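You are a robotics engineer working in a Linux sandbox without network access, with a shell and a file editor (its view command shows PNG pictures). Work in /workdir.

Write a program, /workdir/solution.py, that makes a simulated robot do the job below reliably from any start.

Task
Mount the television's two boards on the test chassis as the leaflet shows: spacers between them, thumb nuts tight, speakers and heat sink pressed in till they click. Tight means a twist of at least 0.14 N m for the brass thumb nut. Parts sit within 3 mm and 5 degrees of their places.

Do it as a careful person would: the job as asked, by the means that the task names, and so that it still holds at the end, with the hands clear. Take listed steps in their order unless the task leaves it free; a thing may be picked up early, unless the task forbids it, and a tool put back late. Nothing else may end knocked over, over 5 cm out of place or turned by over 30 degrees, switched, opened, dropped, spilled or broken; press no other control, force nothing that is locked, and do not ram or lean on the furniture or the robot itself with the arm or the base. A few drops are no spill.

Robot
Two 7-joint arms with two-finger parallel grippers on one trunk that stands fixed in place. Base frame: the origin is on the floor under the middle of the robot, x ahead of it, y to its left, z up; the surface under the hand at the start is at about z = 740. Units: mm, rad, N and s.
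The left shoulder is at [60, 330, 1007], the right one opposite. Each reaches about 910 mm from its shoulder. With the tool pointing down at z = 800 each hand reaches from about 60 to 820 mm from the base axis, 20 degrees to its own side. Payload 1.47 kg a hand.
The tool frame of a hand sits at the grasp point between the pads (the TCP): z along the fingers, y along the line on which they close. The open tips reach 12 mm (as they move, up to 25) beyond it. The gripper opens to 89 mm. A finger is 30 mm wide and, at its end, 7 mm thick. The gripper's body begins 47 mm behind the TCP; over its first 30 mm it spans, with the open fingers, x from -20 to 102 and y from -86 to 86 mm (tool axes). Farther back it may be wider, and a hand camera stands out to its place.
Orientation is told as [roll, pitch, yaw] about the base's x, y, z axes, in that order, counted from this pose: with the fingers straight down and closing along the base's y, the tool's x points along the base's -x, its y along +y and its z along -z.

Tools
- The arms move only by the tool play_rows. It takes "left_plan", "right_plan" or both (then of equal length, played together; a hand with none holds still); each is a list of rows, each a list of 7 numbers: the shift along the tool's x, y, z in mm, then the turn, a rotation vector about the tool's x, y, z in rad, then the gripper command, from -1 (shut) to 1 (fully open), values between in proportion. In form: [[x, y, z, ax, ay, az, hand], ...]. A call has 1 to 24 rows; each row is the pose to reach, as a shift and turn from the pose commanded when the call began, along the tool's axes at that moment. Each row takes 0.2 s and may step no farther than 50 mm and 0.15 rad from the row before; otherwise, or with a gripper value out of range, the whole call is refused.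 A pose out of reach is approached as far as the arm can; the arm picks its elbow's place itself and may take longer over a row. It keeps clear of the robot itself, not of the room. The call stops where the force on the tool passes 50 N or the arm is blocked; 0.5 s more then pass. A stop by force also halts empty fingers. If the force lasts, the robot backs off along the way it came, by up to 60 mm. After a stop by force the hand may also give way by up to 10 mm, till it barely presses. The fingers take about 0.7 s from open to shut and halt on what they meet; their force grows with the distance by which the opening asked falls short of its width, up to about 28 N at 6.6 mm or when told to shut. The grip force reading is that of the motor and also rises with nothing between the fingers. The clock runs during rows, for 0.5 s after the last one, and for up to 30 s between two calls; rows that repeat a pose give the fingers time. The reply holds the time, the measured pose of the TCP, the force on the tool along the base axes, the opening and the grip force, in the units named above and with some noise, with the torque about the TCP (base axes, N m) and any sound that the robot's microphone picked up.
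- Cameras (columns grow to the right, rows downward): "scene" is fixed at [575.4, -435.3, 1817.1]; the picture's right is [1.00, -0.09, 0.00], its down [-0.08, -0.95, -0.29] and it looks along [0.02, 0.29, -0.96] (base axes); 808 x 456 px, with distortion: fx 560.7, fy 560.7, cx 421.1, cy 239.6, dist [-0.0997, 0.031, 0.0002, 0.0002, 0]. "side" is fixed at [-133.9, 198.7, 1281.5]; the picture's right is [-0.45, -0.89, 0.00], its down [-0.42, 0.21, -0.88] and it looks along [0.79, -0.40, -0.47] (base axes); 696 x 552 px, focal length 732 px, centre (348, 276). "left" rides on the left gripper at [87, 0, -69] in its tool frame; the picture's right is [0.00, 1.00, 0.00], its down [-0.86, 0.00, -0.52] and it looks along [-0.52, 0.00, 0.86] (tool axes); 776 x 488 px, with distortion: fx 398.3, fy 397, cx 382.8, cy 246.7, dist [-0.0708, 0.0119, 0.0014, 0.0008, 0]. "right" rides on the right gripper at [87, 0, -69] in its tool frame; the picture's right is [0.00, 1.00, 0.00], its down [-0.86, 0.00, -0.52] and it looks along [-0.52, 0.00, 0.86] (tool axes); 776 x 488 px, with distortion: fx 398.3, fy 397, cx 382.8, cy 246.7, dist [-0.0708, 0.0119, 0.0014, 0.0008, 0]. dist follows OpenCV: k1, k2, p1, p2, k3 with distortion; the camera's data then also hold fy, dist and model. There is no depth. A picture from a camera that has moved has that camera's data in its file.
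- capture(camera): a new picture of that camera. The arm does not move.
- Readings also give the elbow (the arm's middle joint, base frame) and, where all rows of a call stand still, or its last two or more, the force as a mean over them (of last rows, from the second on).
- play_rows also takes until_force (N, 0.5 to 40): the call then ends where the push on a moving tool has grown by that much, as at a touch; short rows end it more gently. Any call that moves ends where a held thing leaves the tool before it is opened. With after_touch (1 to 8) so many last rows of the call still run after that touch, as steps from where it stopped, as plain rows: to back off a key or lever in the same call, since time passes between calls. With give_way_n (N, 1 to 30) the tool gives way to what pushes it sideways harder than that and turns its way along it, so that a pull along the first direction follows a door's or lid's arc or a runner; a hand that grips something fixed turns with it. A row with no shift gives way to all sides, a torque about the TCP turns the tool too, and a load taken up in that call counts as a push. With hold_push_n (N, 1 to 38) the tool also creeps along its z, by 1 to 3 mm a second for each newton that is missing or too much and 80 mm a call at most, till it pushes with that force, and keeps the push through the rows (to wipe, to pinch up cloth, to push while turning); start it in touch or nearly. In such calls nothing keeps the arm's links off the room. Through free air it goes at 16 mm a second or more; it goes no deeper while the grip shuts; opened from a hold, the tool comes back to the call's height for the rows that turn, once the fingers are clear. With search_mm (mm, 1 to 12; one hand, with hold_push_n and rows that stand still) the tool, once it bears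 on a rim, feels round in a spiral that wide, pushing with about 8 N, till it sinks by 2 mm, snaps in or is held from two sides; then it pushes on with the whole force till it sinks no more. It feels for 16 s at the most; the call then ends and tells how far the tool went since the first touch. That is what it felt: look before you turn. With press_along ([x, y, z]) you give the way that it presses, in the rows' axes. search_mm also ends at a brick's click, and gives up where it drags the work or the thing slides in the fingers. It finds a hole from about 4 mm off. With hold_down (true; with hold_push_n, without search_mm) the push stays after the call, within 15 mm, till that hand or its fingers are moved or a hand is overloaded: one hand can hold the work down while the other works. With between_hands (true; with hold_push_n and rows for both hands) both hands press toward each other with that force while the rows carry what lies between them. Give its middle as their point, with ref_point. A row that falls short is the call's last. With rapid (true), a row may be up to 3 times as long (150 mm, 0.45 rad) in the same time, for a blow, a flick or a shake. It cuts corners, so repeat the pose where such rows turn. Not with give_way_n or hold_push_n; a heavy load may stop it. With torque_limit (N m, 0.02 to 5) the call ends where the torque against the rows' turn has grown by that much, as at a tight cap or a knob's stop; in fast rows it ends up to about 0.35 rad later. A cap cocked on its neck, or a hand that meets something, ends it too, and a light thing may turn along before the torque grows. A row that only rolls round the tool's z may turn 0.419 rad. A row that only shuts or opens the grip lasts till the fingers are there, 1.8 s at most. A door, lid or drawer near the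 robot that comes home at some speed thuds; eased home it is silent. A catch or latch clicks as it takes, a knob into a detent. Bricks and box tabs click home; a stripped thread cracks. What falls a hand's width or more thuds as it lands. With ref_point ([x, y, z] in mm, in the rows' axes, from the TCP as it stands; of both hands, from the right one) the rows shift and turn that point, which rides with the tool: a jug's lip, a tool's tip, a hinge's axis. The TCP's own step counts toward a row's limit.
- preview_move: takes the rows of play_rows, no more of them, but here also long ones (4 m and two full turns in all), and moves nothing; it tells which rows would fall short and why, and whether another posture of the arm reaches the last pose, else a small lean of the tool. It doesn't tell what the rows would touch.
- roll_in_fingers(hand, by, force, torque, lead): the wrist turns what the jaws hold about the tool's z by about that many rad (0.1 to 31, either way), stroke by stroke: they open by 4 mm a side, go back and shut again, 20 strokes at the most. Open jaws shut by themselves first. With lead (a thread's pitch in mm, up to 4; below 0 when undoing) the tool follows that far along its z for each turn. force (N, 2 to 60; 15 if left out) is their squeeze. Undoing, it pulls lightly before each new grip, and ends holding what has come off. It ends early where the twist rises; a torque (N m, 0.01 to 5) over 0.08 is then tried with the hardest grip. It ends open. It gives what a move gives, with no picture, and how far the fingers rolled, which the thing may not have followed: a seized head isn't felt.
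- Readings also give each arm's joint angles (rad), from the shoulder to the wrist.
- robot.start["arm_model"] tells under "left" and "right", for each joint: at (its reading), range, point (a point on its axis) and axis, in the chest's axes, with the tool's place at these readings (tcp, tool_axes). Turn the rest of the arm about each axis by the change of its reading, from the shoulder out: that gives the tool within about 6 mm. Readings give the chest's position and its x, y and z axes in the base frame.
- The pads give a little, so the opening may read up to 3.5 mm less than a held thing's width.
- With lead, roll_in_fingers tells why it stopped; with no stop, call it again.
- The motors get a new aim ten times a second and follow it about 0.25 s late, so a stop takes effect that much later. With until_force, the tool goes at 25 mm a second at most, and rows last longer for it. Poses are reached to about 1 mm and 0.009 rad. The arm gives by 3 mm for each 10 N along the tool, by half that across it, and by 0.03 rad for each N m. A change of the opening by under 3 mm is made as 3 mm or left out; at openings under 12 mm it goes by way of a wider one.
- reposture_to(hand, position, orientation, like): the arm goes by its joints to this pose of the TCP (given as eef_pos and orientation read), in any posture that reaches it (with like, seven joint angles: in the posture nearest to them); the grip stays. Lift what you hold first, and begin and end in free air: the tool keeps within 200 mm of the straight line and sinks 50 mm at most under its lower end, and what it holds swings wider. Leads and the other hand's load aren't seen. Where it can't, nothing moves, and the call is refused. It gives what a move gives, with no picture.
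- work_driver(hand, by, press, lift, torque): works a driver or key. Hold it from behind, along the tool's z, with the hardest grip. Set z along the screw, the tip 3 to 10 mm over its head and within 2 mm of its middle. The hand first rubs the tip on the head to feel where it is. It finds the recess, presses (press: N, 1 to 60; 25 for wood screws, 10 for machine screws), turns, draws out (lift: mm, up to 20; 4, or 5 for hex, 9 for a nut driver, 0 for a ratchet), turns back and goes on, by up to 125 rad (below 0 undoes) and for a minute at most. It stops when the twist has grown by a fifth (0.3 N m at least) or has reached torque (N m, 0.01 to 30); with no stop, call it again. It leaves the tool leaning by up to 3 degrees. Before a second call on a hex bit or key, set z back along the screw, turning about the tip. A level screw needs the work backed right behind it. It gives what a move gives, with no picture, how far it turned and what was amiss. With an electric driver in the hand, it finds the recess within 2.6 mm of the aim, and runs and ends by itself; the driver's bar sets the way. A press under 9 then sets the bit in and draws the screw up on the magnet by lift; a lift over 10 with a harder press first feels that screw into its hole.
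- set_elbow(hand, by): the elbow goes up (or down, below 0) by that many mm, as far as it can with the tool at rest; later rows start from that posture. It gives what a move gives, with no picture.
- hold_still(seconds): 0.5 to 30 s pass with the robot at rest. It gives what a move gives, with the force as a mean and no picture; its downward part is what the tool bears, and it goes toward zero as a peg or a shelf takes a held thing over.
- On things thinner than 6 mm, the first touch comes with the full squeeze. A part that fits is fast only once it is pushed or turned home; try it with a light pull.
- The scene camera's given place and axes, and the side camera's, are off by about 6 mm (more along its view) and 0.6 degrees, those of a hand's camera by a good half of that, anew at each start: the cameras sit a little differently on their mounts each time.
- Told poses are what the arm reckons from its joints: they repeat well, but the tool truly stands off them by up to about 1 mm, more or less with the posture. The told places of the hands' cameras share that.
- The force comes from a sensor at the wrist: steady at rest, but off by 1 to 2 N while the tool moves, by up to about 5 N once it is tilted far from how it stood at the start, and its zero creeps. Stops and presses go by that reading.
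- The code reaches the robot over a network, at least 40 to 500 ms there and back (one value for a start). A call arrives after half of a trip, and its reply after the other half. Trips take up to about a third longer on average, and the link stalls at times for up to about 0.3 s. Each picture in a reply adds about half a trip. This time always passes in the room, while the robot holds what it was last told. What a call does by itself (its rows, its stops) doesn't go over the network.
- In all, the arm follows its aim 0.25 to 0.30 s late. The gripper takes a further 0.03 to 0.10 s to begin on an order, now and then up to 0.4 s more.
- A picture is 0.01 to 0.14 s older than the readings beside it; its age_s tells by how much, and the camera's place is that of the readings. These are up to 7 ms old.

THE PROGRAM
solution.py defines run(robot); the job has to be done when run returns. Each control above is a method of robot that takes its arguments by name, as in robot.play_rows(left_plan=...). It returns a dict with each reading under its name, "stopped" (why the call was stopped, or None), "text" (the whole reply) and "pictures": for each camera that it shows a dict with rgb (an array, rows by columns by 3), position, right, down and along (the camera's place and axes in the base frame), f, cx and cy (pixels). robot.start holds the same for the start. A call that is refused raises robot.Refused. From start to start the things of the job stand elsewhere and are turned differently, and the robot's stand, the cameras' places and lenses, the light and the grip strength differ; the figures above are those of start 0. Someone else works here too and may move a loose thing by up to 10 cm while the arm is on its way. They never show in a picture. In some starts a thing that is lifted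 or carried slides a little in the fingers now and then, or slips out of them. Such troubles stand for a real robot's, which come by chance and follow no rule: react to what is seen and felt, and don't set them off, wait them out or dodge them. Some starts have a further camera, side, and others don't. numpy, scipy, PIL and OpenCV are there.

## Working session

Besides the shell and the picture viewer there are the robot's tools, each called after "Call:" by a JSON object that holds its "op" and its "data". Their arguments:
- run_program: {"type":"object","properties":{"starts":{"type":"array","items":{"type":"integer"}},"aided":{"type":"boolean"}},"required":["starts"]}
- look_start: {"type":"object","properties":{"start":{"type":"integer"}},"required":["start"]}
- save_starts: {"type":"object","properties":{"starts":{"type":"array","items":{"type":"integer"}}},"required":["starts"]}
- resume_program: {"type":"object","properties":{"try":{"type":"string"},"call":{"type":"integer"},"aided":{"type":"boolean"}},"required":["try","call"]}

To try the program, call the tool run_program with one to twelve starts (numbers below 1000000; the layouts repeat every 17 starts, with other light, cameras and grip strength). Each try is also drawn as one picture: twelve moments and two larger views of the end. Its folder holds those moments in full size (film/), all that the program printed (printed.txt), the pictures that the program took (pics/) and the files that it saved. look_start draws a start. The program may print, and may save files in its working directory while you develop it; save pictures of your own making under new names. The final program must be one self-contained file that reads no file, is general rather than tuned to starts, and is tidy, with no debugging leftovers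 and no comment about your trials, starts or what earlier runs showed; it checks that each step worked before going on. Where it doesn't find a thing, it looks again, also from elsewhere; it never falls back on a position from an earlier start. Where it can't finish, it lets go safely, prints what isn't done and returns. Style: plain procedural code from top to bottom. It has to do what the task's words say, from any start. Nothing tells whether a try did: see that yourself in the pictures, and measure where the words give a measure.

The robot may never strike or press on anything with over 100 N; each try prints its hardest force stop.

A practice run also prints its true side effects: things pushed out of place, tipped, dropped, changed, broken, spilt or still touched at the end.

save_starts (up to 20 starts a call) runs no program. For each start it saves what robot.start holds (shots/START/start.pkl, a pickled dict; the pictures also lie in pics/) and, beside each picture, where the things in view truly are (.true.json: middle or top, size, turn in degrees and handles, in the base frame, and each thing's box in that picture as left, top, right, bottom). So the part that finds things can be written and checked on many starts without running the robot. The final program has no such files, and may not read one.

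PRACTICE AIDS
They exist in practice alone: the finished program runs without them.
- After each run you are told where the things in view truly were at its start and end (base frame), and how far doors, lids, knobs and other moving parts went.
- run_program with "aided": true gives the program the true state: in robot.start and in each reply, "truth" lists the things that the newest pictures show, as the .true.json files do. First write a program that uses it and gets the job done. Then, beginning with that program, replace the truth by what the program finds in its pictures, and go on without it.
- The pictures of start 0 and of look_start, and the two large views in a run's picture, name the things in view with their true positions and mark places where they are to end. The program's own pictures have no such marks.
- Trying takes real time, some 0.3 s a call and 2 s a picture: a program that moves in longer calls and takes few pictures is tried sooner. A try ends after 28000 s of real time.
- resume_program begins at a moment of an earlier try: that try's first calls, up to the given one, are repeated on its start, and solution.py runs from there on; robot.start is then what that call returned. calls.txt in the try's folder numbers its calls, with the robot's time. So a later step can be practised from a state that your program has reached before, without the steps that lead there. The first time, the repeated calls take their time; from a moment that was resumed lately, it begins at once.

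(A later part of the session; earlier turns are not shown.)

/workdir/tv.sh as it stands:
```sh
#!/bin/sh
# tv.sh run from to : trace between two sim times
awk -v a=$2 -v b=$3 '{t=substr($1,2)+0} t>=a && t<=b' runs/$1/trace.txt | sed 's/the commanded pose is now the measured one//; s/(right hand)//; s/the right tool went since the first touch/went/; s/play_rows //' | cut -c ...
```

Call:
{"op": "run_program", "data": {"starts": [12,5,13,15]}}

```text
start 12: the program ran to its end; ended at 1466 s after 518 calls; force stops 0; side effects: none; picture: runs/023_start12/film.png
truly, at the start (base frame, mm): steel test chassis middle [482.0, -163.0, 771.0], turned -90.0 degrees; orange television supply board middle [362.0, -495.0, 771.0], turned -91.0 degrees; green television signal board middle [508.0, -497.0, 770.0], turned -91.0 degrees; white nylon spacer middle [460.0, 123.0, 761.0], turned -91.0 degrees; white nylon spacer middle [458.0, 31.0, 761.0], turned -91.0 degrees; white nylon spacer middle [410.0, 124.0, 761.0], turned -91.0 degrees; white nylon spacer middle [408.0, 32.0, 761.0], turned -91.0 degrees; brass thumb nut middle [409.0, 78.0, 754.0], turned -91.0 degrees; brass thumb nut middle [357.0, 125.0, 754.0], turned -91.0 degrees; brass thumb nut middle [356.0, 79.0, 754.0], turned -91.0 degrees; brass thumb nut middle [374.0, 15.0, 754.0], turned -70.0 degrees; finned heat sink middle [459.0, 77.0, 756.0], turned -91.0 degrees; black oblong speaker middle [542.0, 110.0, 759.0], turned -91.0 degrees; black oblong speaker middle [540.0, 40.0, 759.0], turned -91.0 degrees; pegged parts board middle [459.0, 77.0, 748.0], turned -91.0 degrees; white spinner cap middle [595.0, -264.0, 1378.0], turned -90.0 degrees
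truly, at the end (base frame, mm): steel test chassis middle [479.0, -164.0, 771.0], turned -90.0 degrees; orange television supply board middle [479.0, -163.0, 768.0], turned -90.0 degrees; green television signal board middle [479.0, -164.0, 795.0], turned -90.0 degrees; white nylon spacer middle [525.0, -92.0, 772.0], turned -179.0 degrees; white nylon spacer middle [432.0, -92.0, 772.0], turned -171.0 degrees; white nylon spacer middle [526.0, -221.0, 772.0], turned -159.0 degrees; white nylon spacer middle [432.0, -235.0, 772.0], turned -130.0 degrees; brass thumb nut middle [432.0, -92.0, 793.0], turned -140.0 degrees; brass thumb nut middle [526.0, -92.0, 793.0], turned 176.0 degrees; brass thumb nut middle [526.0, -222.0, 793.0], turned 173.0 degrees; brass thumb nut middle [432.0, -236.0, 793.0], turned -164.0 degrees; finned heat sink middle [507.0, -168.0, 797.0], turned -89.0 degrees; black oblong speaker middle [479.0, -42.0, 760.0], turned -90.0 degrees; black oblong speaker middle [479.0, -286.0, 760.0], turned -90.0 degrees; ribbed board rest middle [435.0, -496.0, 750.0], turned -91.0 degrees; yellow run capacitor middle [595.0, -336.0, 1380.0], turned -90.0 degrees
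Done: find the chassis
Done: press the speakers into their clips
Done: set the supply board on the studs
Done: put the spacers on the studs
Done: set the signal board on the spacers
Done: tighten the thumb nuts
Done: press the heat sink onto its chip
Done: slide the chassis back to its place
table 739.28 cpu 107 views 76 real 2034 Fri Dec 25 12:34:09 2026

start 5: the program ran to its end; ended at 1454 s after 506 calls; force stops 0; side effects: none; picture: runs/023_start5/film.png
truly, at the start (base frame, mm): steel test chassis middle [716.0, 25.0, 771.0], turned -45.0 degrees; orange television supply board middle [820.0, -263.0, 771.0], turned -42.0 degrees; green television signal board middle [919.0, -155.0, 770.0], turned -42.0 degrees; white nylon spacer middle [445.0, 186.0, 761.0], turned -46.0 degrees; white nylon spacer middle [508.0, 119.0, 761.0], turned -46.0 degrees; white nylon spacer middle [408.0, 151.0, 761.0], turned -46.0 degrees; white nylon spacer middle [472.0, 84.0, 761.0], turned -46.0 degrees; brass thumb nut middle [440.0, 118.0, 754.0], turned -46.0 degrees; brass thumb nut middle [370.0, 115.0, 754.0], turned -46.0 degrees; brass thumb nut middle [402.0, 81.0, 754.0], turned -46.0 degrees; brass thumb nut middle [431.0, 35.0, 754.0], turned 121.0 degrees; finned heat sink middle [476.0, 152.0, 756.0], turned -46.0 degrees; black oblong speaker middle [512.0, 234.0, 759.0], turned -46.0 degrees; black oblong speaker middle [560.0, 183.0, 759.0], turned -46.0 degrees; pegged parts board middle [476.0, 152.0, 748.0], turned -46.0 degrees
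truly, at the end (base frame, mm): steel test chassis middle [624.0, -59.0, 771.0], turned -45.0 degrees; orange television supply board middle [623.0, -59.0, 768.0], turned -45.0 degrees; green television signal board middle [625.0, -59.0, 795.0], turned -45.0 degrees; white nylon spacer middle [607.0, 25.0, 772.0], turned -117.0 degrees; white nylon spacer middle [699.0, -68.0, 772.0], turned -134.0 degrees; white nylon spacer middle [540.0, -41.0, 772.0], turned -72.0 degrees; white nylon spacer middle [641.0, -144.0, 772.0], turned -67.0 degrees; brass thumb nut middle [540.0, -41.0, 793.0], turned -98.0 degrees; brass thumb nut middle [607.0, 25.0, 793.0], turned -80.0 degrees; brass thumb nut middle [698.0, -67.0, 793.0], turned -94.0 degrees; brass thumb nut middle [641.0, -143.0, 793.0], turned 71.0 degrees; finned heat sink middle [647.0, -43.0, 797.0], turned -46.0 degrees; black oblong speaker middle [538.0, 28.0, 760.0], turned -45.0 degrees; black oblong speaker middle [709.0, -146.0, 760.0], turned -45.0 degrees; pegged parts board middle [476.0, 152.0, 748.0], turned -46.0 degrees; television leaflet middle [936.0, 107.0, 873.0], turned -45.0 degrees
truly, parts that move: door turns from 0 (shut) to 100 (open) degrees: 0 at the start, 0 to 0 on the way, 0 at the end
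Done: find the chassis
Done: press the speakers into their clips
Done: set the supply board on the studs
Done: put the spacers on the studs
Done: set the signal board on the spacers
Done: tighten the thumb nuts
Stopped, since the right arm can't reach [648. -43. 866.]. Not done: press the heat sink onto its chip; slide the chassis back to its place
The hand isn't parked, since the right arm can't reach [648. -43. 941.]
table 740.58 cpu 87 views 73 real 1996 Fri Dec 25 12:34:09 2026

start 13: the program ran to its end; ended at 1545 s after 531 calls; force stops 0; side effects: none; picture: runs/023_start13/film.png
truly, at the start (base frame, mm): steel test chassis middle [691.0, 21.0, 771.0], turned -40.0 degrees; orange television supply board middle [825.0, -303.0, 771.0], turned -39.0 degrees; green television signal board middle [916.0, -189.0, 770.0], turned -39.0 degrees; white nylon spacer middle [452.0, 199.0, 761.0], turned -45.0 degrees; white nylon spacer middle [536.0, 132.0, 761.0], turned 67.0 degrees; white nylon spacer middle [416.0, 163.0, 761.0], turned -45.0 degrees; white nylon spacer middle [482.0, 98.0, 761.0], turned -45.0 degrees; brass thumb nut middle [449.0, 131.0, 754.0], turned -45.0 degrees; brass thumb nut middle [379.0, 126.0, 754.0], turned -45.0 degrees; brass thumb nut middle [412.0, 93.0, 754.0], turned -45.0 degrees; brass thumb nut middle [455.0, 47.0, 754.0], turned -67.0 degrees; finned heat sink middle [484.0, 166.0, 756.0], turned -45.0 degrees; black oblong speaker middle [518.0, 249.0, 759.0], turned -45.0 degrees; black oblong speaker middle [567.0, 199.0, 759.0], turned -45.0 degrees; pegged parts board middle [484.0, 166.0, 748.0], turned -45.0 degrees; red t-shirt middle [673.0, 375.0, 772.0], its own corners (two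 of the hem, then the upper outer ends) [[614.0, 428.0, 741.0], [671.0, 383.0, 741.0], [639.0, 271.0, 741.0], [689.0, 468.0, 741.0]], the middle of its top edge [717.0, 300.0, 745.0], 20% lying open
truly, at the end (base frame, mm): steel test chassis middle [689.0, 17.0, 771.0], turned -41.0 degrees; orange television supply board middle [688.0, 17.0, 768.0], turned -41.0 degrees; green television signal board middle [687.0, 17.0, 795.0], turned -41.0 degrees; white nylon spacer middle [603.0, 28.0, 772.0], turned -110.0 degrees; white nylon spacer middle [713.0, -65.0, 772.0], turned 56.0 degrees; white nylon spacer middle [665.0, 100.0, 772.0], turned -66.0 degrees; white nylon spacer middle [763.0, 16.0, 772.0], turned -60.0 degrees; brass thumb nut middle [603.0, 28.0, 793.0], turned -92.0 degrees; brass thumb nut middle [763.0, 15.0, 793.0], turned -90.0 degrees; brass thumb nut middle [664.0, 100.0, 793.0], turned -69.0 degrees; brass thumb nut middle [713.0, -65.0, 793.0], turned -101.0 degrees; finned heat sink middle [709.0, 36.0, 797.0], turned -40.0 degrees; black oblong speaker middle [596.0, 96.0, 760.0], turned -41.0 degrees; black oblong speaker middle [781.0, -62.0, 760.0], turned -40.0 degrees; door middle [293.0, 787.0, 999.0], turned to 0.0 degrees (shut 0.0, open 100.0)
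truly, parts that move: door turns from 0 (shut) to 100 (open) degrees: 0 at the start, 0 to 0 on the way, 0 at the end
Done: find the chassis
Done: press the speakers into their clips
Done: set the supply board on the studs
Done: put the spacers on the studs
Done: set the signal board on the spacers
Done: tighten the thumb nuts
Done: press the heat sink onto its chip
Done: slide the chassis back to its place
table 740.28 cpu 90 views 76 real 2083 Fri Dec 25 12:34:09 2026

start 15: the program ran to its end; ended at 169 s after 107 calls; force stops 0; side effects: none; picture: runs/023_start15/film.png
truly, at the start (base frame, mm): steel test chassis middle [691.0, -149.0, 771.0], turned -47.0 degrees; orange television supply board middle [843.0, -429.0, 771.0], turned -42.0 degrees; green television signal board middle [940.0, -320.0, 770.0], turned -42.0 degrees; white nylon spacer middle [456.0, 52.0, 761.0], turned -48.0 degrees; white nylon spacer middle [508.0, -25.0, 761.0], turned -82.0 degrees; white nylon spacer middle [419.0, 19.0, 761.0], turned -48.0 degrees; white nylon spacer middle [480.0, -50.0, 761.0], turned -48.0 degrees; brass thumb nut middle [449.0, -15.0, 754.0], turned -48.0 degrees; brass thumb nut middle [379.0, -16.0, 754.0], turned -48.0 degrees; brass thumb nut middle [410.0, -50.0, 754.0], turned -48.0 degrees; brass thumb nut middle [443.0, -105.0, 754.0], turned -79.0 degrees; finned heat sink middle [487.0, 18.0, 756.0], turned -48.0 degrees; black oblong speaker middle [525.0, 99.0, 759.0], turned -48.0 degrees; black oblong speaker middle [571.0, 46.0, 759.0], turned -48.0 degrees; pegged parts board middle [487.0, 18.0, 748.0], turned -48.0 degrees; red t-shirt middle [673.0, 234.0, 772.0], its own corners (two of the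 hem, then the upper outer ends) [[614.0, 286.0, 741.0], [671.0, 241.0, 741.0], [639.0, 129.0, 741.0], [689.0, 327.0, 741.0]], the middle of its top edge [717.0, 158.0, 745.0], 20% lying open
truly, at the end (base frame, mm): steel test chassis middle [691.0, -149.0, 771.0], turned -47.0 degrees; orange television supply board middle [843.0, -429.0, 771.0], turned -42.0 degrees; green television signal board middle [940.0, -320.0, 770.0], turned -42.0 degrees; white nylon spacer middle [456.0, 52.0, 761.0], turned -48.0 degrees; white nylon spacer middle [508.0, -25.0, 761.0], turned -82.0 degrees; white nylon spacer middle [419.0, 19.0, 761.0], turned -48.0 degrees; white nylon spacer middle [480.0, -50.0, 761.0], turned -48.0 degrees; brass thumb nut middle [449.0, -15.0, 754.0], turned -48.0 degrees; brass thumb nut middle [379.0, -16.0, 754.0], turned -48.0 degrees; brass thumb nut middle [410.0, -50.0, 754.0], turned -48.0 degrees; brass thumb nut middle [443.0, -105.0, 754.0], turned -79.0 degrees; finned heat sink middle [487.0, 18.0, 756.0], turned -48.0 degrees; black oblong speaker middle [608.0, -59.0, 760.0], turned -48.0 degrees; black oblong speaker middle [768.0, -228.0, 766.0], turned -46.0 degrees; door middle [293.0, 646.0, 999.0], turned to 0.0 degrees (shut 0.0, open 100.0)
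truly, parts that move: door turns from 0 (shut) to 100 (open) degrees: 0 at the start, 0 to 0 on the way, 0 at the end
Done: find the chassis
Stopped, since the speaker can't be gripped. Not done: press the speakers into their clips; set the supply board on the studs; put the spacers on the studs; set the signal board on the spacers; tighten the thumb nuts; press the heat sink onto its chip; slide the chassis back to its place
table 740.48 cpu 31 views 27 real 234 Fri Dec 25 12:34:09 2026
```

View /workdir/runs/023_start13/film.png

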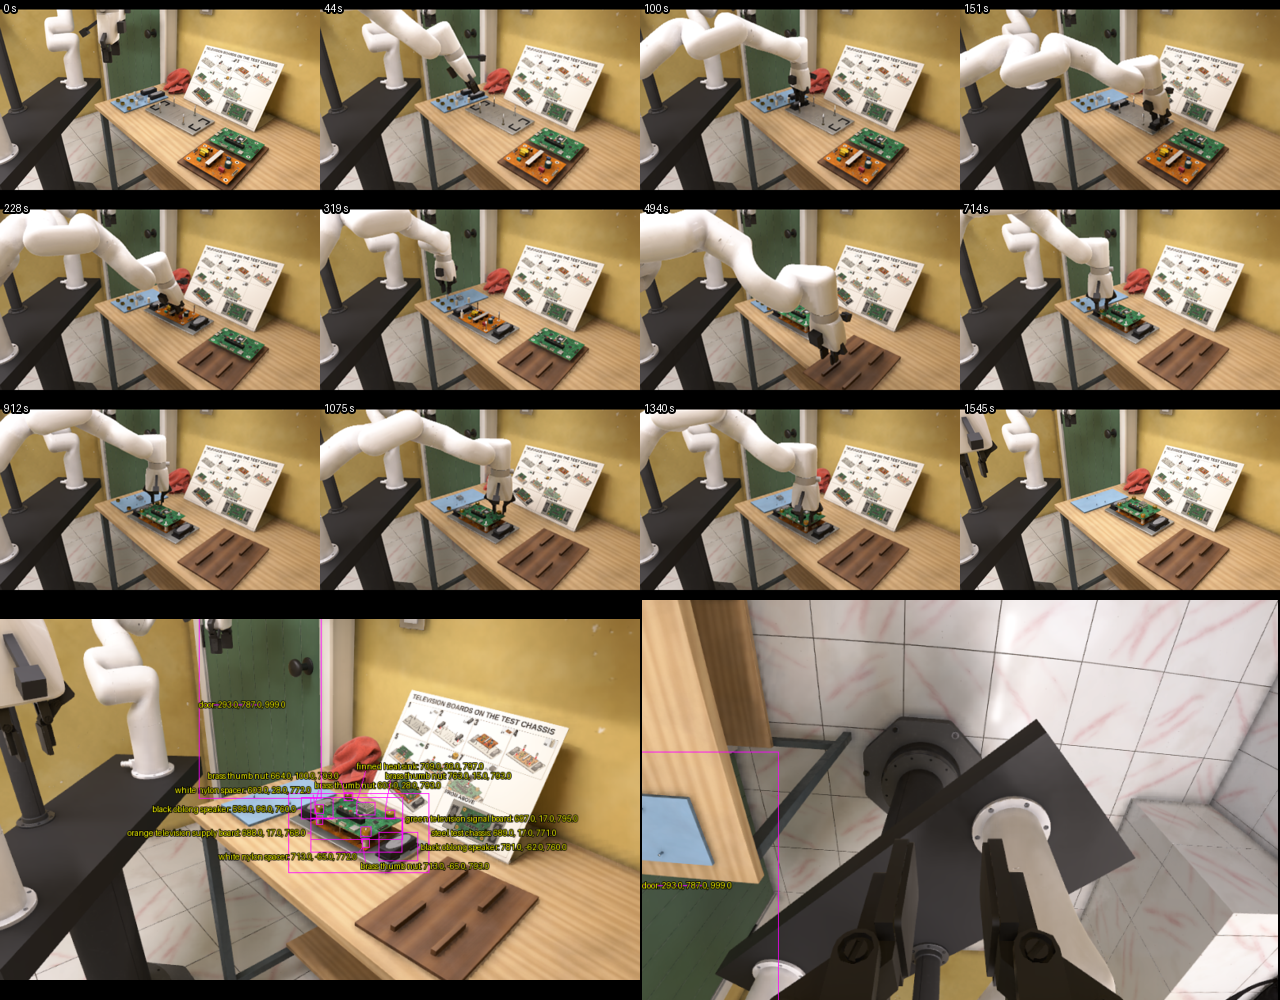

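```bash
cd /workdir && cp -r src src_023; grep -n "mount \|screw_down\|press_in" runs/023_start13/trace.txt | cut -c1-120 | head -70; ./tv.sh 023_start13 520 780 420
```

```text
18:[51.1 63] mount  speaker [<534.2 215.3 748.3 -45.2d>] chassis [-122 0 9] 15 10 press_in ...
38:[91.9 127] press_in  speaker chassis [-122 0 9] ...
46:[108.9 148]   press_in  speaker chassis [-122 0 9] -> True
52:[108.9 150]   mount  speaker [<534.2 215.3 748.3 -45.2d>] chassis [-122 0 9] 15 10 press_in -> None
53:[108.9 150] mount  speaker [<534.2 215.3 748.3 -45.2d>] chassis [122 0 9] 15 10 press_in ...
73:[154.0 208] press_in  speaker chassis [122 0 9] ...
81:[173.0 229]   press_in  speaker chassis [122 0 9] -> True
87:[173.0 232]   mount  speaker [<534.2 215.3 748.3 -45.2d>] chassis [122 0 9] 15 10 press_in -> None
93:[176.9 239] mount  supply board [<824.8 -302.2 760.8 -38.9d>] chassis [0 0 17] 62 ...
113:[233.2 314]   mount  supply board [<824.8 -302.2 760.8 -38.9d>] chassis [0 0 17] 62 -> None
124:[251.6 336] mount  spacer [<456.1 137.8 748.3 -45.2d>] chassis [-72 -47 19] 62 ...
154:[304.8 402]   mount  spacer [<456.1 137.8 748.3 -45.2d>] chassis [-72 -47 19] 62 -> None
155:[304.8 402] mount  spacer [<456.1 137.8 748.3 -45.2d>] chassis [-72 47 19] 62 ...
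186:[343.2 448]   mount  spacer [<456.1 137.8 748.3 -45.2d>] chassis [-72 47 19] 62 -> None
187:[343.2 448] mount  spacer [<456.1 137.8 748.3 -45.2d>] chassis [58 47 19] 62 ...
218:[381.9 502]   mount  spacer [<456.1 137.8 748.3 -45.2d>] chassis [58 47 19] 62 -> None
219:[381.9 502] mount  spacer [<456.1 137.8 748.3 -45.2d>] chassis [72 -47 19] 62 ...
256:[424.4 558]   mount  spacer [<456.1 137.8 748.3 -45.2d>] chassis [72 -47 19] 62 -> None
267:[444.4 579] mount  signal board [<873.1 -243.1 760.3 -38.9d>] chassis [0 0 45] 62 ...
290:[485.3 636]   mount  signal board [<873.1 -243.1 760.3 -38.9d>] chassis [0 0 45] 62 -> None
301:[506.8 658] mount  thumb nut [<434.8 116.6 748.3 -45.2d>] chassis [-72 -47 47] 62 52 screw_down ...
327:[542.9 706] screw_down  thumb nut chassis [-72 -47 47] ...
337:[738.4 966]   screw_down  thumb nut chassis [-72 -47 47] -> True
343:[738.4 969]   mount  thumb nut [<434.8 116.6 748.3 -45.2d>] chassis [-72 -47 47] 62 52 screw_down -> None
344:[738.4 969] mount  thumb nut [<434.8 116.6 748.3 -45.2d>] chassis [-72 47 47] 62 52 screw_down ...
370:[771.1 1006] screw_down  thumb nut chassis [-72 47 47] ...
380:[967.7 1221]   screw_down  thumb nut chassis [-72 47 47] -> True
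386:[967.7 1224]   mount  thumb nut [<434.8 116.6 748.3 -45.2d>] chassis [-72 47 47] 62 52 screw_down -> None
387:[967.7 1224] mount  thumb nut [<434.8 116.6 748.3 -45.2d>] chassis [58 47 47] 62 52 screw_down ...
429:[1022.0 1291] screw_down  thumb nut chassis [58 47 47] ...
439:[1215.0 1586]   screw_down  thumb nut chassis [58 47 47] -> True
445:[1215.0 1589]   mount  thumb nut [<434.8 116.6 748.3 -45.2d>] chassis [58 47 47] 62 52 screw_down -> None
446:[1215.0 1589] mount  thumb nut [<434.8 116.6 748.3 -45.2d>] chassis [72 -47 47] 62 52 screw_down ...
470:[1257.2 1652] screw_down  thumb nut chassis [72 -47 47] ...
480:[1450.7 1939]   screw_down  thumb nut chassis [72 -47 47] -> True
486:[1450.7 1943]   mount  thumb nut [<434.8 116.6 748.3 -45.2d>] chassis [72 -47 47] 62 52 screw_down -> None
487:[1450.7 1943] mount  heat sink [<470.3 151.9 748.3 -45.2d>] signal board [4 28 4] 8 5 press_in ...
507:[1498.7 2008] press_in  heat sink signal board [4 28 4] ...
515:[1514.5 2032]   press_in  heat sink signal board [4 28 4] -> True
521:[1514.5 2034]   mount  heat sink [<470.3 151.9 748.3 -45.2d>] signal board [4 28 4] 8 5 press_in -> None
[523.7 676]       cmd {'until_force': 6} [449.4, 130.1, 776.0] [-0.3, -0.8, 0.0] 30.7 []
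[525.1 678]   take_hold  thumb nut [<434.8 116.6 748.3 -45.2d>] <536.2 -38.8 787.3 -38.5d> -> None
[526.8 680] set_in  chassis [-72 -47 52] 62 ...
[530.5 688]     fit [view49] share 1.00 n 53/84 [ 0.4 -0.6 -0.3] [0. 0. 0.]
[530.5 689]     fit [view49] share 0.81 n 178/381 [0.1 0.5 0. ] [ 0.   0.  -0.6]
[530.5 689]   measure view49 chassis <621.8 -46.8 740.3 -38.5d> -> <621.6 -47.3 740.3 -38.5d>
[534.5 694]       cmd {'until_force': 5} [535.9, -38.8, 834.0] [-0.3, -0.4, -0.1] 18.1 []
[537.1 697]       cmd {'until_force': 3} [536.0, -38.7, 827.4] [-0.3, -0.6, -0.3] 18.1 []
[537.1 697]   lower  chassis 62 -> False
[538.1 698]       cmd {'until_force': 5} [536.1, -38.6, 824.0] [-0.4, -0.6, -0.1] 18.1 []
[540.3 703]       cmd {'until_force': 3} [535.4, -38.7, 820.3] [-1.7, -1.2, 0.3] 18.1 ['stopped in row 6 : TOUCH']
[540.3 703]   lower  chassis 52 -> True
[540.3 703]   set_in  chassis [-72 -47 52] 62 -> True
[542.9 706] screw_down  thumb nut chassis [-72 -47 47] ...
[542.9 709]     fit [view50] share 0.79 n 173/381 [-0.1 -0.   0. ] [ 0.   0.  -0.1]
[542.9 709]   measure view50 chassis <621.6 -47.3 740.3 -38.5d> -> <621.5 -47.3 740.3 -38.5d>
[567.9 747]       cmd roll_in_fingers {'hand': 'right', 'by': 6.283185307179586, 'force': 15, 'torque': 0.2, 'lead': 1.0} [535.7, -39.0, 818.7] [0.0, -0.4, 0.0] 28.5 ['fingers rolled: 6.283', 'strokes: 3']
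[597.2 792]       cmd roll_in_fingers {'hand': 'right', 'by': 6.283185307179586, 'force': 15, 'torque': 0.2, 'lead': 1.0} [535.8, -38.7, 819.8] [-0.1, -0.7, 0.0] 28.5 ['fingers rolled: 6.283', 'strokes: 3']
[626.4 830]       cmd roll_in_fingers {'hand': 'right', 'by': 6.283185307179586, 'force': 15, 'torque': 0.2, 'lead': 1.0} [535.9, -39.1, 818.6] [-0.2, -0.4, 0.0] 28.5 ['fingers rolled: 6.283', 'strokes: 3']
[655.8 874]       cmd roll_in_fingers {'hand': 'right', 'by': 6.283185307179586, 'force': 15, 'torque': 0.2, 'lead': 1.0} [535.8, -39.3, 818.9] [-0.2, -0.4, -0.1] 28.5 ['fingers rolled: 6.283', 'strokes: 3']
[685.1 911]       cmd roll_in_fingers {'hand': 'right', 'by': 6.283185307179586, 'force': 15, 'torque': 0.2, 'lead': 1.0} [535.7, -39.6, 818.7] [-0.3, -0.6, 0.2] 28.5 ['fingers rolled: 6.283', 'strokes: 3']
[714.3 945]       cmd roll_in_fingers {'hand': 'right', 'by': 6.283185307179586, 'force': 15, 'torque': 0.2, 'lead': 1.0} [535.6, -38.9, 819.8] [-0.5, -0.4, 0.2] 28.5 ['fingers rolled: 6.283', 'strokes: 3']
[737.0 965]       cmd roll_in_fingers {'hand': 'right', 'by': 6.283185307179586, 'force': 15, 'torque': 0.2, 'lead': 1.0} [535.6, -39.4, 820.0] [-0.3, -0.5, 0.2] 28.5 ['fingers rolled: 0.192', 'strokes: 2', 'stopped: the twist at the wrist rose to the torque asked for']
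[738.4 966]   screw_down  thumb nut chassis [-72 -47 47] -> True
[738.4 969]     fit [view51] share 0.88 n 270/440 [-0.4 -0.2  0. ] [0.  0.  2.3]
[738.4 969]   measure view51 chassis <621.5 -47.3 740.3 -38.5d> -> <621.6 -47.6 740.3 -38.4d>
[738.4 969]     fit [view51] share 0.92 n 77/84 [0. 0. 0.] [0. 0. 0.]
[738.4 969]   measure view51 thumb nut <535.9 -39.8 787.3 -38.4d> -> <536.0 -39.8 787.3 -38.4d>
[738.4 969]   sits  thumb nut chassis [-72 -47 47] -> True
[738.4 969]   mount  thumb nut [<434.8 116.6 748.3 -45.2d>] chassis [-72 -47 47] 62 52 screw_down -> None
[738.4 969] mount  thumb nut [<434.8 116.6 748.3 -45.2d>] chassis [-72 47 47] 62 52 screw_down ...
[738.4 969] take_hold  thumb nut [<434.8 116.6 748.3 -45.2d>] <594.3 33.9 787.3 -38.4d> ...
[738.4 969] find  thumb nut [<434.8 116.6 748.3 -45.2d>] ...
[742.1 973]   match_drawing view52 thumb nut <434.8 116.6 748.3 -45.2d> 130 -> [[0.93123823 <412.1 93.1 748.3 -45.2d>] [0.92057145 <379.7 125.8 748.3 -45.2d>] [0.6978872 <454.9 47.3 748.3 -45.2d>] [0.47694078 <374.7 18.3 748.3 -45.2d>]]
[742.1 973]     fit [view52] share 0.92 n 77/84 [-0.3  0.3  0. ] [0. 0. 0.]
[742.1 973]   measure view52 thumb nut <412.1 93.1 748.3 -45.2d> -> <411.7 93.1 748.3 -45.2d>
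[742.1 973]   find  thumb nut [<434.8 116.6 748.3 -45.2d>] -> <411.7 93.1 748.3 -22.6d>
[742.1 973]   match_drawing view52 spacer <411.7 93.1 748.3 -22.6d> 60 -> [[0.6772983 <454.5 51.4 748.3 -22.6d>] [0.6397986 <413.6 95.0 748.3 -22.6d>] [0.6373937 <383.2 126.0 748.3 -22.6d>]]
[742.1 973]   match_drawing view52 thumb nut <411.7 93.1 748.3 -22.6d> 60 -> [[0.9298724 <411.7 93.1 748.3 -22.6d>] [0.9193445 <379.8 125.8 748.3 -22.6d>] [0.55277866 <452.7 49.3 748.3 -22.6d>]]
[742.1 975]   match_drawing view52 heat sink <411.7 93.1 748.3 -22.6d> 60 -> [[0.33035508 <374.6 72.7 748.3 -42.1d>] [0.31795344 <397.2 50.3 748.3 -42.1d>] [0.3006333 <386.5 100.3 748.3 -46.0d>]]
[742.1 975]   roomiest_turns  thumb nut <411.7 93.1 748.3 -22.6d> -> [<411.7 93.1 748.3 -45.5d> <411.7 93.1 748.3 23.3d> <411.7 93.1 748.3 46.2d> <411.7 93.1 748.3 0.4d>]
[747.7 980]     fit [view53] share 1.00 n 84/84 [-0.  -0.3  0. ] [0. 0. 0.]
[747.7 980]   measure view53 thumb nut <411.7 93.1 748.3 -45.5d> -> <411.5 92.9 748.3 -45.5d>
[751.8 983]       cmd {'until_force': 6} [411.1, 92.9, 777.4] [-0.1, -0.5, 0.5] 31.1 []
[753.3 984]   take_hold  thumb nut [<434.8 116.6 748.3 -45.2d>] <594.3 33.9 787.3 -38.4d> -> None
[754.9 986] set_in  chassis [-72 47 52] 62 ...
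[758.6 992]     fit [view54] share 1.00 n 57/84 [-0.1 -0.4 -0.6] [-0.  0. -0.]
[758.6 993]     fit [view54] share 0.83 n 344/465 [-0.3 -0.3  0. ] [0.  0.  1.1]
[758.6 993]   measure view54 chassis <621.6 -47.6 740.3 -38.4d> -> <621.1 -47.7 740.3 -38.3d>
[762.7 997]       cmd {'until_force': 5} [593.6, 33.7, 833.3] [-0.1, -0.8, 0.2] 19.6 []
[765.3 999]       cmd {'until_force': 3} [593.5, 33.9, 827.7] [-0.1, -0.5, 0.0] 19.6 []
[765.3 999]   lower  chassis 62 -> False
[766.6 1001]       cmd {'until_force': 5} [593.4, 34.1, 822.8] [-0.1, -0.3, 0.1] 19.6 []
[768.5 1004]       cmd {'until_force': 3} [593.2, 34.3, 820.7] [-0.2, -0.1, -0.4] 19.6 ['stopped in row 5 : TOUCH']
[768.5 1004]   lower  chassis 52 -> True
[768.5 1004]   set_in  chassis [-72 47 52] 62 -> True
[771.1 1006] screw_down  thumb nut chassis [-72 47 47] ...
[771.1 1009]     fit [view55] share 0.83 n 326/464 [0.2 0.4 0. ] [ 0.   0.  -0.4]
[771.1 1009]   measure view55 chassis <621.1 -47.7 740.3 -38.3d> -> <621.4 -47.5 740.3 -38.3d>
```

```bash
cd /workdir && for r in 12 5 13; do echo == $r; grep "roll_in_fingers" runs/023_start$r/trace.txt | sed "s/cmd roll_in_fingers {[^}]*}//; s/the twist at the wrist rose to the torque asked for/TIGHT/" | cut -c1-170 | awk '{print}' | grep -B1 "stopped" ; grep -c "roll_in_fingers" runs/023_start$r/trace.txt; done
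```

```text
== 12
[573.5 810]        [431.2, -91.1, 818.2] [0.2, 0.0, 0.0] 28.5 ['fingers rolled: 6.283', 'strokes: 3']
[596.4 840]        [431.0, -91.3, 817.6] [0.3, -0.1, -0.2] 28.5 ['fingers rolled: 0.698', 'strokes: 2', 'stopped: TIGHT']
--
[800.5 1089]        [525.3, -90.1, 816.8] [0.1, 0.1, 0.0] 28.5 ['fingers rolled: 6.283', 'strokes: 3']
[822.5 1111]        [525.5, -90.6, 818.5] [0.0, 0.2, 0.0] 28.5 ['fingers rolled: 0.297', 'strokes: 2', 'stopped: TIGHT']
--
[1024.0 1397]        [526.1, -220.8, 818.1] [-0.2, 0.3, -0.1] 29.5 ['fingers rolled: 6.283', 'strokes: 3']
[1048.7 1428]        [525.9, -220.3, 818.9] [-0.3, 0.1, -0.2] 29.2 ['fingers rolled: 0.96', 'strokes: 2', 'stopped: TIGHT']
--
[1250.5 1732]        [431.5, -235.2, 817.7] [-0.5, -0.1, 0.1] 28.5 ['fingers rolled: 6.283', 'strokes: 3']
[1272.2 1763]        [431.2, -235.2, 818.7] [-0.4, -0.2, 0.0] 28.5 ['fingers rolled: 0.367', 'strokes: 2', 'stopped: TIGHT']
28
== 5
[665.0 906]        [540.3, -40.6, 819.4] [-0.4, 0.5, 0.2] 28.4 ['fingers rolled: 6.283', 'strokes: 3']
[688.9 928]        [539.7, -40.0, 820.0] [-0.3, 0.4, 0.3] 28.4 ['fingers rolled: 0.698', 'strokes: 2', 'stopped: TIGHT']
--
[894.3 1164]        [606.1, 26.8, 819.7] [-0.4, 0.3, 0.0] 28.4 ['fingers rolled: 6.283', 'strokes: 3']
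[916.2 1184]        [606.4, 25.3, 820.4] [-0.6, 0.2, 0.2] 28.4 ['fingers rolled: 0.017', 'strokes: 2', 'stopped: TIGHT']
--
[1119.2 1505]        [698.4, -66.7, 819.7] [-0.8, -0.4, 0.2] 28.4 ['fingers rolled: 6.283', 'strokes: 3']
[1143.0 1535]        [697.6, -68.4, 819.4] [-0.8, -0.2, 0.1] 28.4 ['fingers rolled: 0.297', 'strokes: 2', 'stopped: TIGHT']
--
[1370.5 1879]        [641.0, -143.2, 819.5] [-1.0, -0.5, 0.1] 28.4 ['fingers rolled: 6.283', 'strokes: 3']
[1393.2 1912]        [641.4, -143.3, 820.9] [-1.0, -0.3, 0.2] 28.4 ['fingers rolled: 0.175', 'strokes: 2', 'stopped: TIGHT']
28
== 13
[714.3 945]        [535.6, -38.9, 819.8] [-0.5, -0.4, 0.2] 28.5 ['fingers rolled: 6.283', 'strokes: 3']
[737.0 965]        [535.6, -39.4, 820.0] [-0.3, -0.5, 0.2] 28.5 ['fingers rolled: 0.192', 'strokes: 2', 'stopped: TIGHT']
--
[941.1 1192]        [593.6, 33.7, 818.9] [-0.2, -0.7, -0.2] 29.6 ['fingers rolled: 6.283', 'strokes: 3']
[966.3 1220]        [593.6, 35.1, 820.0] [-0.2, -0.8, 0.1] 28.5 ['fingers rolled: 0.89', 'strokes: 2', 'stopped: TIGHT']
--
[1191.3 1558]        [696.2, -46.0, 818.8] [-0.6, -0.5, 0.3] 28.5 ['fingers rolled: 6.283', 'strokes: 3']
[1213.5 1585]        [696.1, -46.3, 820.5] [-0.4, -0.7, 0.5] 28.5 ['fingers rolled: 0.035', 'strokes: 2', 'stopped: TIGHT']
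--
[1427.3 1910]        [648.2, -130.2, 819.1] [-0.4, -1.1, 0.3] 29.6 ['fingers rolled: 6.283', 'strokes: 3']
[1449.3 1938]        [648.2, -129.7, 820.0] [-0.2, -0.9, 0.1] 28.5 ['fingers rolled: 0.192', 'strokes: 2', 'stopped: TIGHT']
28
```

```bash
cd /workdir && ./tv.sh 023_start5 1390 1500 330; echo; ./tv.sh 023_start15 85 175 260
```

```text
[1393.2 1912]       cmd roll_in_fingers {'hand': 'right', 'by': 6.283185307179586, 'force': 15, 'torque': 0.2, 'lead': 1.0} [641.4, -143.3, 820.9] [-1.0, -0.3, 0.2] 28.4 ['fingers rolled: 0.175', 'strokes: 2', 'stopped: the twist at the wrist rose to the torque asked for']
[1394.5 1913]   screw_down  thumb nut chassis [72 -47 47] -> True
[1394.5 1916]     fit [view68] share 0.86 n 292/716 [ 0.2 -0.2  0. ] [ 0.   0.  -0.7]
[1394.5 1916]   measure view68 chassis <625.5 -58.9 740.6 -46.2d> -> <625.5 -59.1 740.6 -46.2d>
[1394.5 1916]     fit [view68] share 0.92 n 77/84 [-0.1  0.4  0. ] [0. 0. 0.]
[1394.5 1916]   measure view68 thumb nut <641.4 -143.6 787.6 -46.2d> -> <641.4 -143.5 787.6 -46.2d>
[1394.5 1916]   sits  thumb nut chassis [72 -47 47] -> True
[1394.5 1916]   mount  thumb nut [<424.7 104.9 748.6 -47.2d>] chassis [72 -47 47] 62 52 screw_down -> None
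[1394.5 1916] mount  heat sink [<461.4 138.9 748.6 -47.2d>] signal board [4 28 4] 8 5 press_in ...
[1394.5 1916] take_hold  heat sink [<461.4 138.9 748.6 -47.2d>] <648.5 -42.7 789.6 -46.2d> ...
[1397.5 1918] find  heat sink [<461.4 138.9 748.6 -47.2d>] ...
[1400.3 1927]   match_drawing view69 heat sink <461.4 138.9 748.6 -47.2d> 130 -> [[0.81110275 <477.1 152.1 748.6 -47.2d>] [0.35535306 <462.7 247.1 748.6 -137.2d>] [0.33509362 <419.5 50.2 748.6 42.8d>] [0.33490252 <582.5 142.1 748.6 -133.3d>]]
[1400.3 1927]     fit [view69] share 1.00 n 84/84 [-0.  -0.3  0. ] [0.  0.  1.5]
[1400.3 1927]   measure view69 heat sink <477.1 152.1 748.6 -47.2d> -> <476.9 151.9 748.6 -47.1d>
[1400.3 1927]   find  heat sink [<461.4 138.9 748.6 -47.2d>] -> <476.9 151.9 748.6 -47.1d>
[1408.9 1934]     fit [view70] share 0.81 n 68/84 [0.2 0.3 0. ] [ 0.   0.  -5.4]
[1408.9 1934]   measure view70 heat sink <476.9 151.9 748.6 -47.1d> -> <477.2 152.0 748.6 -47.4d>
[1412.7 1937]       cmd {'until_force': 6} [477.8, 152.2, 778.6] [-0.7, -0.2, 0.3] 38.5 []
[1414.1 1938]   take_hold  heat sink [<461.4 138.9 748.6 -47.2d>] <648.5 -42.7 789.6 -46.2d> -> None
[1415.8 1940] set_in  signal board [4 28 5] 8 ...
[1419.9 1946]     fit [view71] share 0.69 n 43/84 [-0.4 -0.1  2.4] [ 0. -0. -0.]
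[1419.9 1947]     fit [view71] share 0.86 n 295/387 [ 0.  -0.1  0. ] [ 0.  0. -0.]
[1419.9 1947]   measure view71 signal board <625.5 -59.1 785.6 -46.2d> -> <624.1 -59.2 785.6 -46.2d>
[1423.5 1950]       cmd {'until_force': 5} [647.4, -42.7, 827.1] [-0.9, -0.2, 0.0] 28.1 []
[1426.2 1954]       cmd {'until_force': 3} [647.9, -42.6, 823.5] [-0.7, -0.2, 0.5] 28.1 ['stopped in row 9 : TOUCH']
[1426.2 1954]   lower  signal board 8 -> True
[1432.2 1968]       cmd {'hold_push_n': 5, 'search_mm': 4} [648.7, -41.9, 820.6] [-2.4, -1.4, 2.4] 28.1 ['went: [0.9, 0.7, 0.0]', 'stopped in row 3 : it sank and bears again, or is held from two sides; ']
[1432.2 1968]   set_in  signal board [4 28 5] 8 -> True
[1434.7 1971] press_in  heat sink signal board [4 28 4] ...
[1434.7 1973]     fit [view72] share 0.84 n 239/387 [-0.2  0.   0. ] [0.  0.  0.5]
[1434.7 1973]   measure view72 signal board <624.1 -59.2 785.6 -46.2d> -> <624.0 -59.0 785.6 -46.2d>
[1441.0 1977]       cmd {'until_force': 4} [647.6, -42.7, 831.8] [-1.1, -0.6, 1.0] 14.0 ['stopped in row 11 : TOUCH']
[1442.5 1980]       cmd {} [647.9, -42.6, 831.6] [-4.3, -2.3, 7.4] 14.0 []
[1443.9 1982]       cmd {} [647.9, -42.7, 831.5] [-5.2, -2.9, 12.1] 14.0 []
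[1445.5 1986]       cmd {} [648.0, -42.6, 831.4] [-8.0, -5.4, 18.2] 14.0 []
[1447.0 1989]       cmd {} [647.8, -42.9, 830.7] [-11.9, -7.6, 25.7] 14.4 ['heard: snap']

[86.5 122]   match_drawing view11 speaker <539.0 65.7 748.5 -48.0d> 130 -> [[0.78448474 <571.3 47.8 748.5 -48.0d>] [0.43211994 <567.6 -22.9 748.5 -48.0d>] [0.40489015 <588.4 -4.1 748.5 -48.0d>] [0.37787804 <559.9 112.8 748.5 -138.0d>]]
[86.5 122]     fit [view11] share 0.94 n 116/124 [-0.2 -0.4  0. ] [ 0.   0.  -0.5]
[86.5 122]   measure view11 speaker <571.3 47.8 748.5 -48.0d> -> <571.4 47.1 748.5 -48.1d>
[86.5 122]   find  speaker [<539.0 65.7 748.5 -48.0d>] -> <571.4 47.1 748.5 -48.1d>
[91.8 128]     fit [view12] share 0.99 n 123/124 [ 0.2 -0.5  0. ] [0.  0.  0.8]
[91.8 128]   measure view12 speaker <571.4 47.1 748.5 -48.1d> -> <571.2 46.7 748.5 -48.0d>
[95.1 130]       cmd {'until_force': 6} [567.5, 43.7, 782.2] [-0.3, 0.1, 0.1] 45.6 []
[96.7 133]   take_hold  speaker [<539.0 65.7 748.5 -48.0d>] <774.5 -237.1 749.5 -46.9d> -> None
[98.1 136] set_in  chassis [122 0 10] 15 ...
[102.4 141]       cmd {} [771.1, -241.0, 865.9] [-0.2, 0.1, -0.4] 0.0 ['stopped in row 10 : the held thing left the tool; ']
[103.6 143] take_hold  speaker [<771.1 -241.0 748.5 0.0d> <539.0 65.7 748.5 -48.0d>] <774.5 -237.1 749.5 -46.9d> ...
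[103.6 143] find  speaker [<771.1 -241.0 748.5 0.0d> <539.0 65.7 748.5 -48.0d>] ...
[105.6 148]   match_drawing view13 speaker <771.1 -241.0 748.5 0.0d> 130 -> [[0.7252971 <768.1 -227.0 748.5 -47.0d>] [0.4109817 <689.1 -271.0 748.5 43.0d>] [0.4048838 <807.1 -265.0 748.5 -47.0d>] [0.40352023 <783.1 -287.0 748.5 -47.0d>]]
[105.6 148]     fit [view13] share 0.69 n 86/124 [0.3 1.  0. ] [ 0.   0.  13.2]
[105.6 148]   measure view13 speaker <768.2 -227.0 749.5 -47.0d> -> <768.7 -226.0 749.5 -44.8d>
[105.6 148]   find  speaker [<771.1 -241.0 748.5 0.0d> <539.0 65.7 748.5 -48.0d>] -> <768.7 -226.0 749.5 -44.8d>
[111.0 154]     fit [view14] share 0.49 n 61/124 [-0.3 -0.9  0. ] [0. 0. 2.]
[111.0 154]   measure view14 speaker <768.7 -226.0 749.5 -44.8d> -> None
[111.0 154] find  speaker [<768.7 -226.0 749.5 -44.8d> <771.1 -241.0 748.5 0.0d> <539.0 65.7 748.5 -48.0d>] ...
[114.3 162]   match_drawing view15 speaker <768.7 -226.0 749.5 -44.8d> 130 -> [[0.77975845 <767.2 -227.4 749.5 -44.8d>] [0.3933934 <674.7 -254.0 749.5 41.3d>] [0.3708356 <807.0 -264.1 749.5 -44.8d>] [0.3684783 <784.5 -285.4 749.5 -44.8d>]]
[114.3 162]     fit [view15] share 0.63 n 78/124 [-0.2  1.   0. ] [0.  0.  3.4]
[114.3 162]   measure view15 speaker <767.2 -227.4 749.5 -44.8d> -> <768.3 -226.1 749.5 -46.0d>
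[114.3 162]   find  speaker [<768.7 -226.0 749.5 -44.8d> <771.1 -241.0 748.5 0.0d> <539.0 65.7 748.5 -48.0d>] -> <768.3 -226.1 749.5 -46.0d>
[120.1 168]     fit [view16] share 0.46 n 57/124 [-0.3 -0.7  0. ] [ 0.   0.  -1.1]
[120.1 168]   measure view16 speaker <768.3 -226.1 749.5 -46.0d> -> None
[120.1 168] find  speaker [<768.3 -226.1 749.5 -46.0d> <768.7 -226.0 749.5 -44.8d> <771.1 -241.0 748.5 0.0d> <539.0 65.7 748.5 -48.0d>] ...
[123.4 174]   match_drawing view17 speaker <768.3 -226.1 749.5 -46.0d> 130 -> [[0.784052 <767.6 -226.8 749.5 -46.0d>] [0.39804745 <806.5 -264.2 749.5 -46.0d>] [0.39213547 <784.2 -284.4 749.5 -46.0d>] [0.39208424 <675.8 -255.6 749.5 44.0d>]]
[123.4 175]     fit [view17] share 0.61 n 76/124 [-0.1  0.9  0. ] [ 0.   0.  -1.2]
[123.4 175]   measure view17 speaker <767.6 -226.8 749.5 -46.0d> -> <768.2 -226.1 749.5 -46.1d>
[123.4 175]   find  speaker [<768.3 -226.1 749.5 -46.0d> <768.7 -226.0 749.5 -44.8d> <771.1 -241.0 748.5 0.0d> <539.0 65.7 748.5 -48.0d>] -> <768.2 -226.1 749.5 -46.1d>
[128.7 181]     fit [view18] share 0.48 n 60/124 [ 0.6 -1.   0. ] [ 0.   0.  -9.5]
[128.7 181]   measure view18 speaker <768.2 -226.1 749.5 -46.1d> -> None
[128.7 181] find  speaker [<768.2 -226.1 749.5 -46.1d> <768.3 -226.1 749.5 -46.0d> <768.7 -226.0 749.5 -44.8d> <771.1 -241.0 748.5 0.0d>] ...
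[131.8 187]   match_drawing view19 speaker <768.2 -226.1 749.5 -46.1d> 130 -> [[0.77272296 <768.1 -227.5 749.5 -46.1d>] [0.39895374 <806.3 -264.3 749.5 -46.1d>] [0.3942793 <675.7 -255.4 749.5 43.9d>] [0.3903932 <784.0 -284.3 749.5 -46.1d>]]
[131.8 187]     fit [view19] share 0.63 n 78/124 [-0.2  0.6  0. ] [0.  0.  0.4]
[131.8 187]   measure view19 speaker <768.1 -227.5 749.5 -46.1d> -> <768.4 -225.9 749.5 -46.1d>
[131.8 187]   find  speaker [<768.2 -226.1 749.5 -46.1d> <768.3 -226.1 749.5 -46.0d> <768.7 -226.0 749.5 -44.8d> <771.1 -241.0 748.5 0.0d>] -> <768.4 -225.9 749.5 -46.1d>
[137.0 193]     fit [view20] share 0.48 n 60/124 [ 0.5 -0.6  0. ] [ 0.   0.  -9.2]
[137.0 193]   measure view20 speaker <768.4 -225.9 749.5 -46.1d> -> None
[137.0 193] find  speaker [<768.4 -225.9 749.5 -46.1d> <768.2 -226.1 749.5 -46.1d> <768.3 -226.1 749.5 -46.0d> <768.7 -226.0 749.5 -44.8d>] ...
[140.3 200]   match_drawing view21 speaker <768.4 -225.9 749.5 -46.1d> 130 -> [[0.77613413 <767.7 -226.6 749.5 -46.1d>] [0.3993724 <806.6 -264.1 749.5 -46.1d>] [0.39231938 <682.2 -261.8 749.5 -136.1d>] [0.3904005 <784.3 -284.2 749.5 -46.1d>]]
[140.3 200]     fit [view21] share 0.65 n 81/124 [-0.1  1.   0. ] [ 0.   0.  21.9]
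[140.3 200]   measure view21 speaker <767.7 -226.6 749.5 -46.1d> -> <768.9 -226.3 749.5 -44.8d>
[140.3 200]   find  speaker [<768.4 -225.9 749.5 -46.1d> <768.2 -226.1 749.5 -46.1d> <768.3 -226.1 749.5 -46.0d> <768.7 -226.0 749.5 -44.8d>] -> <768.9 -226.3 749.5 -44.8d>
[146.0 205]     fit [view22] share 0.48 n 60/124 [ 0.6 -0.8  0. ] [ 0.   0.  -6.9]
[146.0 205]   measure view22 speaker <768.9 -226.3 749.5 -44.8d> -> None
[146.0 205] find  speaker [<768.9 -226.3 749.5 -44.8d> <768.4 -225.9 749.5 -46.1d> <768.2 -226.1 749.5 -46.1d> <768.3 -226.1 749.5 -46.0d>] ...
[149.1 211]   match_drawing view23 speaker <768.9 -226.3 749.5 -44.8d> 130 -> [[0.7853768 <768.2 -227.0 749.5 -44.8d>] [0.3941389 <674.9 -254.2 749.5 41.3d>] [0.36783487 <823.4 -248.0 749.5 -44.8d>] [0.36343238 <783.9 -285.0 749.5 -48.7d>]]
[149.1 211]     fit [view23] share 0.65 n 80/124 [0.2 0.5 0. ] [0.  0.  0.7]
[149.1 211]   measure view23 speaker <768.2 -227.0 749.5 -44.8d> -> <769.2 -226.3 749.5 -44.8d>
[149.1 211]   find  speaker [<768.9 -226.3 749.5 -44.8d> <768.4 -225.9 749.5 -46.1d> <768.2 -226.1 749.5 -46.1d> <768.3 -226.1 749.5 -46.0d>] -> <769.2 -226.3 749.5 -44.8d>
[154.0 217]     fit [view24] share 0.49 n 61/124 [ 0.6 -0.8  0. ] [ 0.   0.  -6.1]
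[154.0 217]   measure view24 speaker <769.2 -226.3 749.5 -44.8d> -> None
[154.0 217] find  speaker [<769.2 -226.3 749.5 -44.8d> <768.9 -226.3 749.5 -44.8d> <768.4 -225.9 749.5 -46.1d> <768.2 -226.1 749.5 -46.1d>] ...
[157.1 223]   match_drawing view25 speaker <769.2 -226.3 749.5 -44.8d> 130 -> [[0.7744356 <767.8 -226.3 749.5 -44.8d>] [0.39028376 <675.3 -254.3 749.5 41.3d>] [0.3752921 <806.8 -263.7 749.5 -44.8d>] [0.36791 <784.3 -285.0 749.5 -44.8d>]]
[157.1 223]     fit [view25] share 0.63 n 78/124 [-0.1  0.9  0. ] [0.  0.  2.9]
[157.1 223]   measure view25 speaker <767.8 -226.3 749.5 -44.8d> -> <768.3 -225.7 749.5 -46.0d>
[157.1 223]   find  speaker [<769.2 -226.3 749.5 -44.8d> <768.9 -226.3 749.5 -44.8d> <768.4 -225.9 749.5 -46.1d> <768.2 -226.1 749.5 -46.1d>] -> <768.3 -225.7 749.5 -46.0d>
[162.9 229]     fit [view26] share 0.50 n 62/124 [ 0.6 -0.9  0. ] [ 0.   0.  -8.4]
[162.9 229]   measure view26 speaker <768.3 -225.7 749.5 -46.0d> -> None
```

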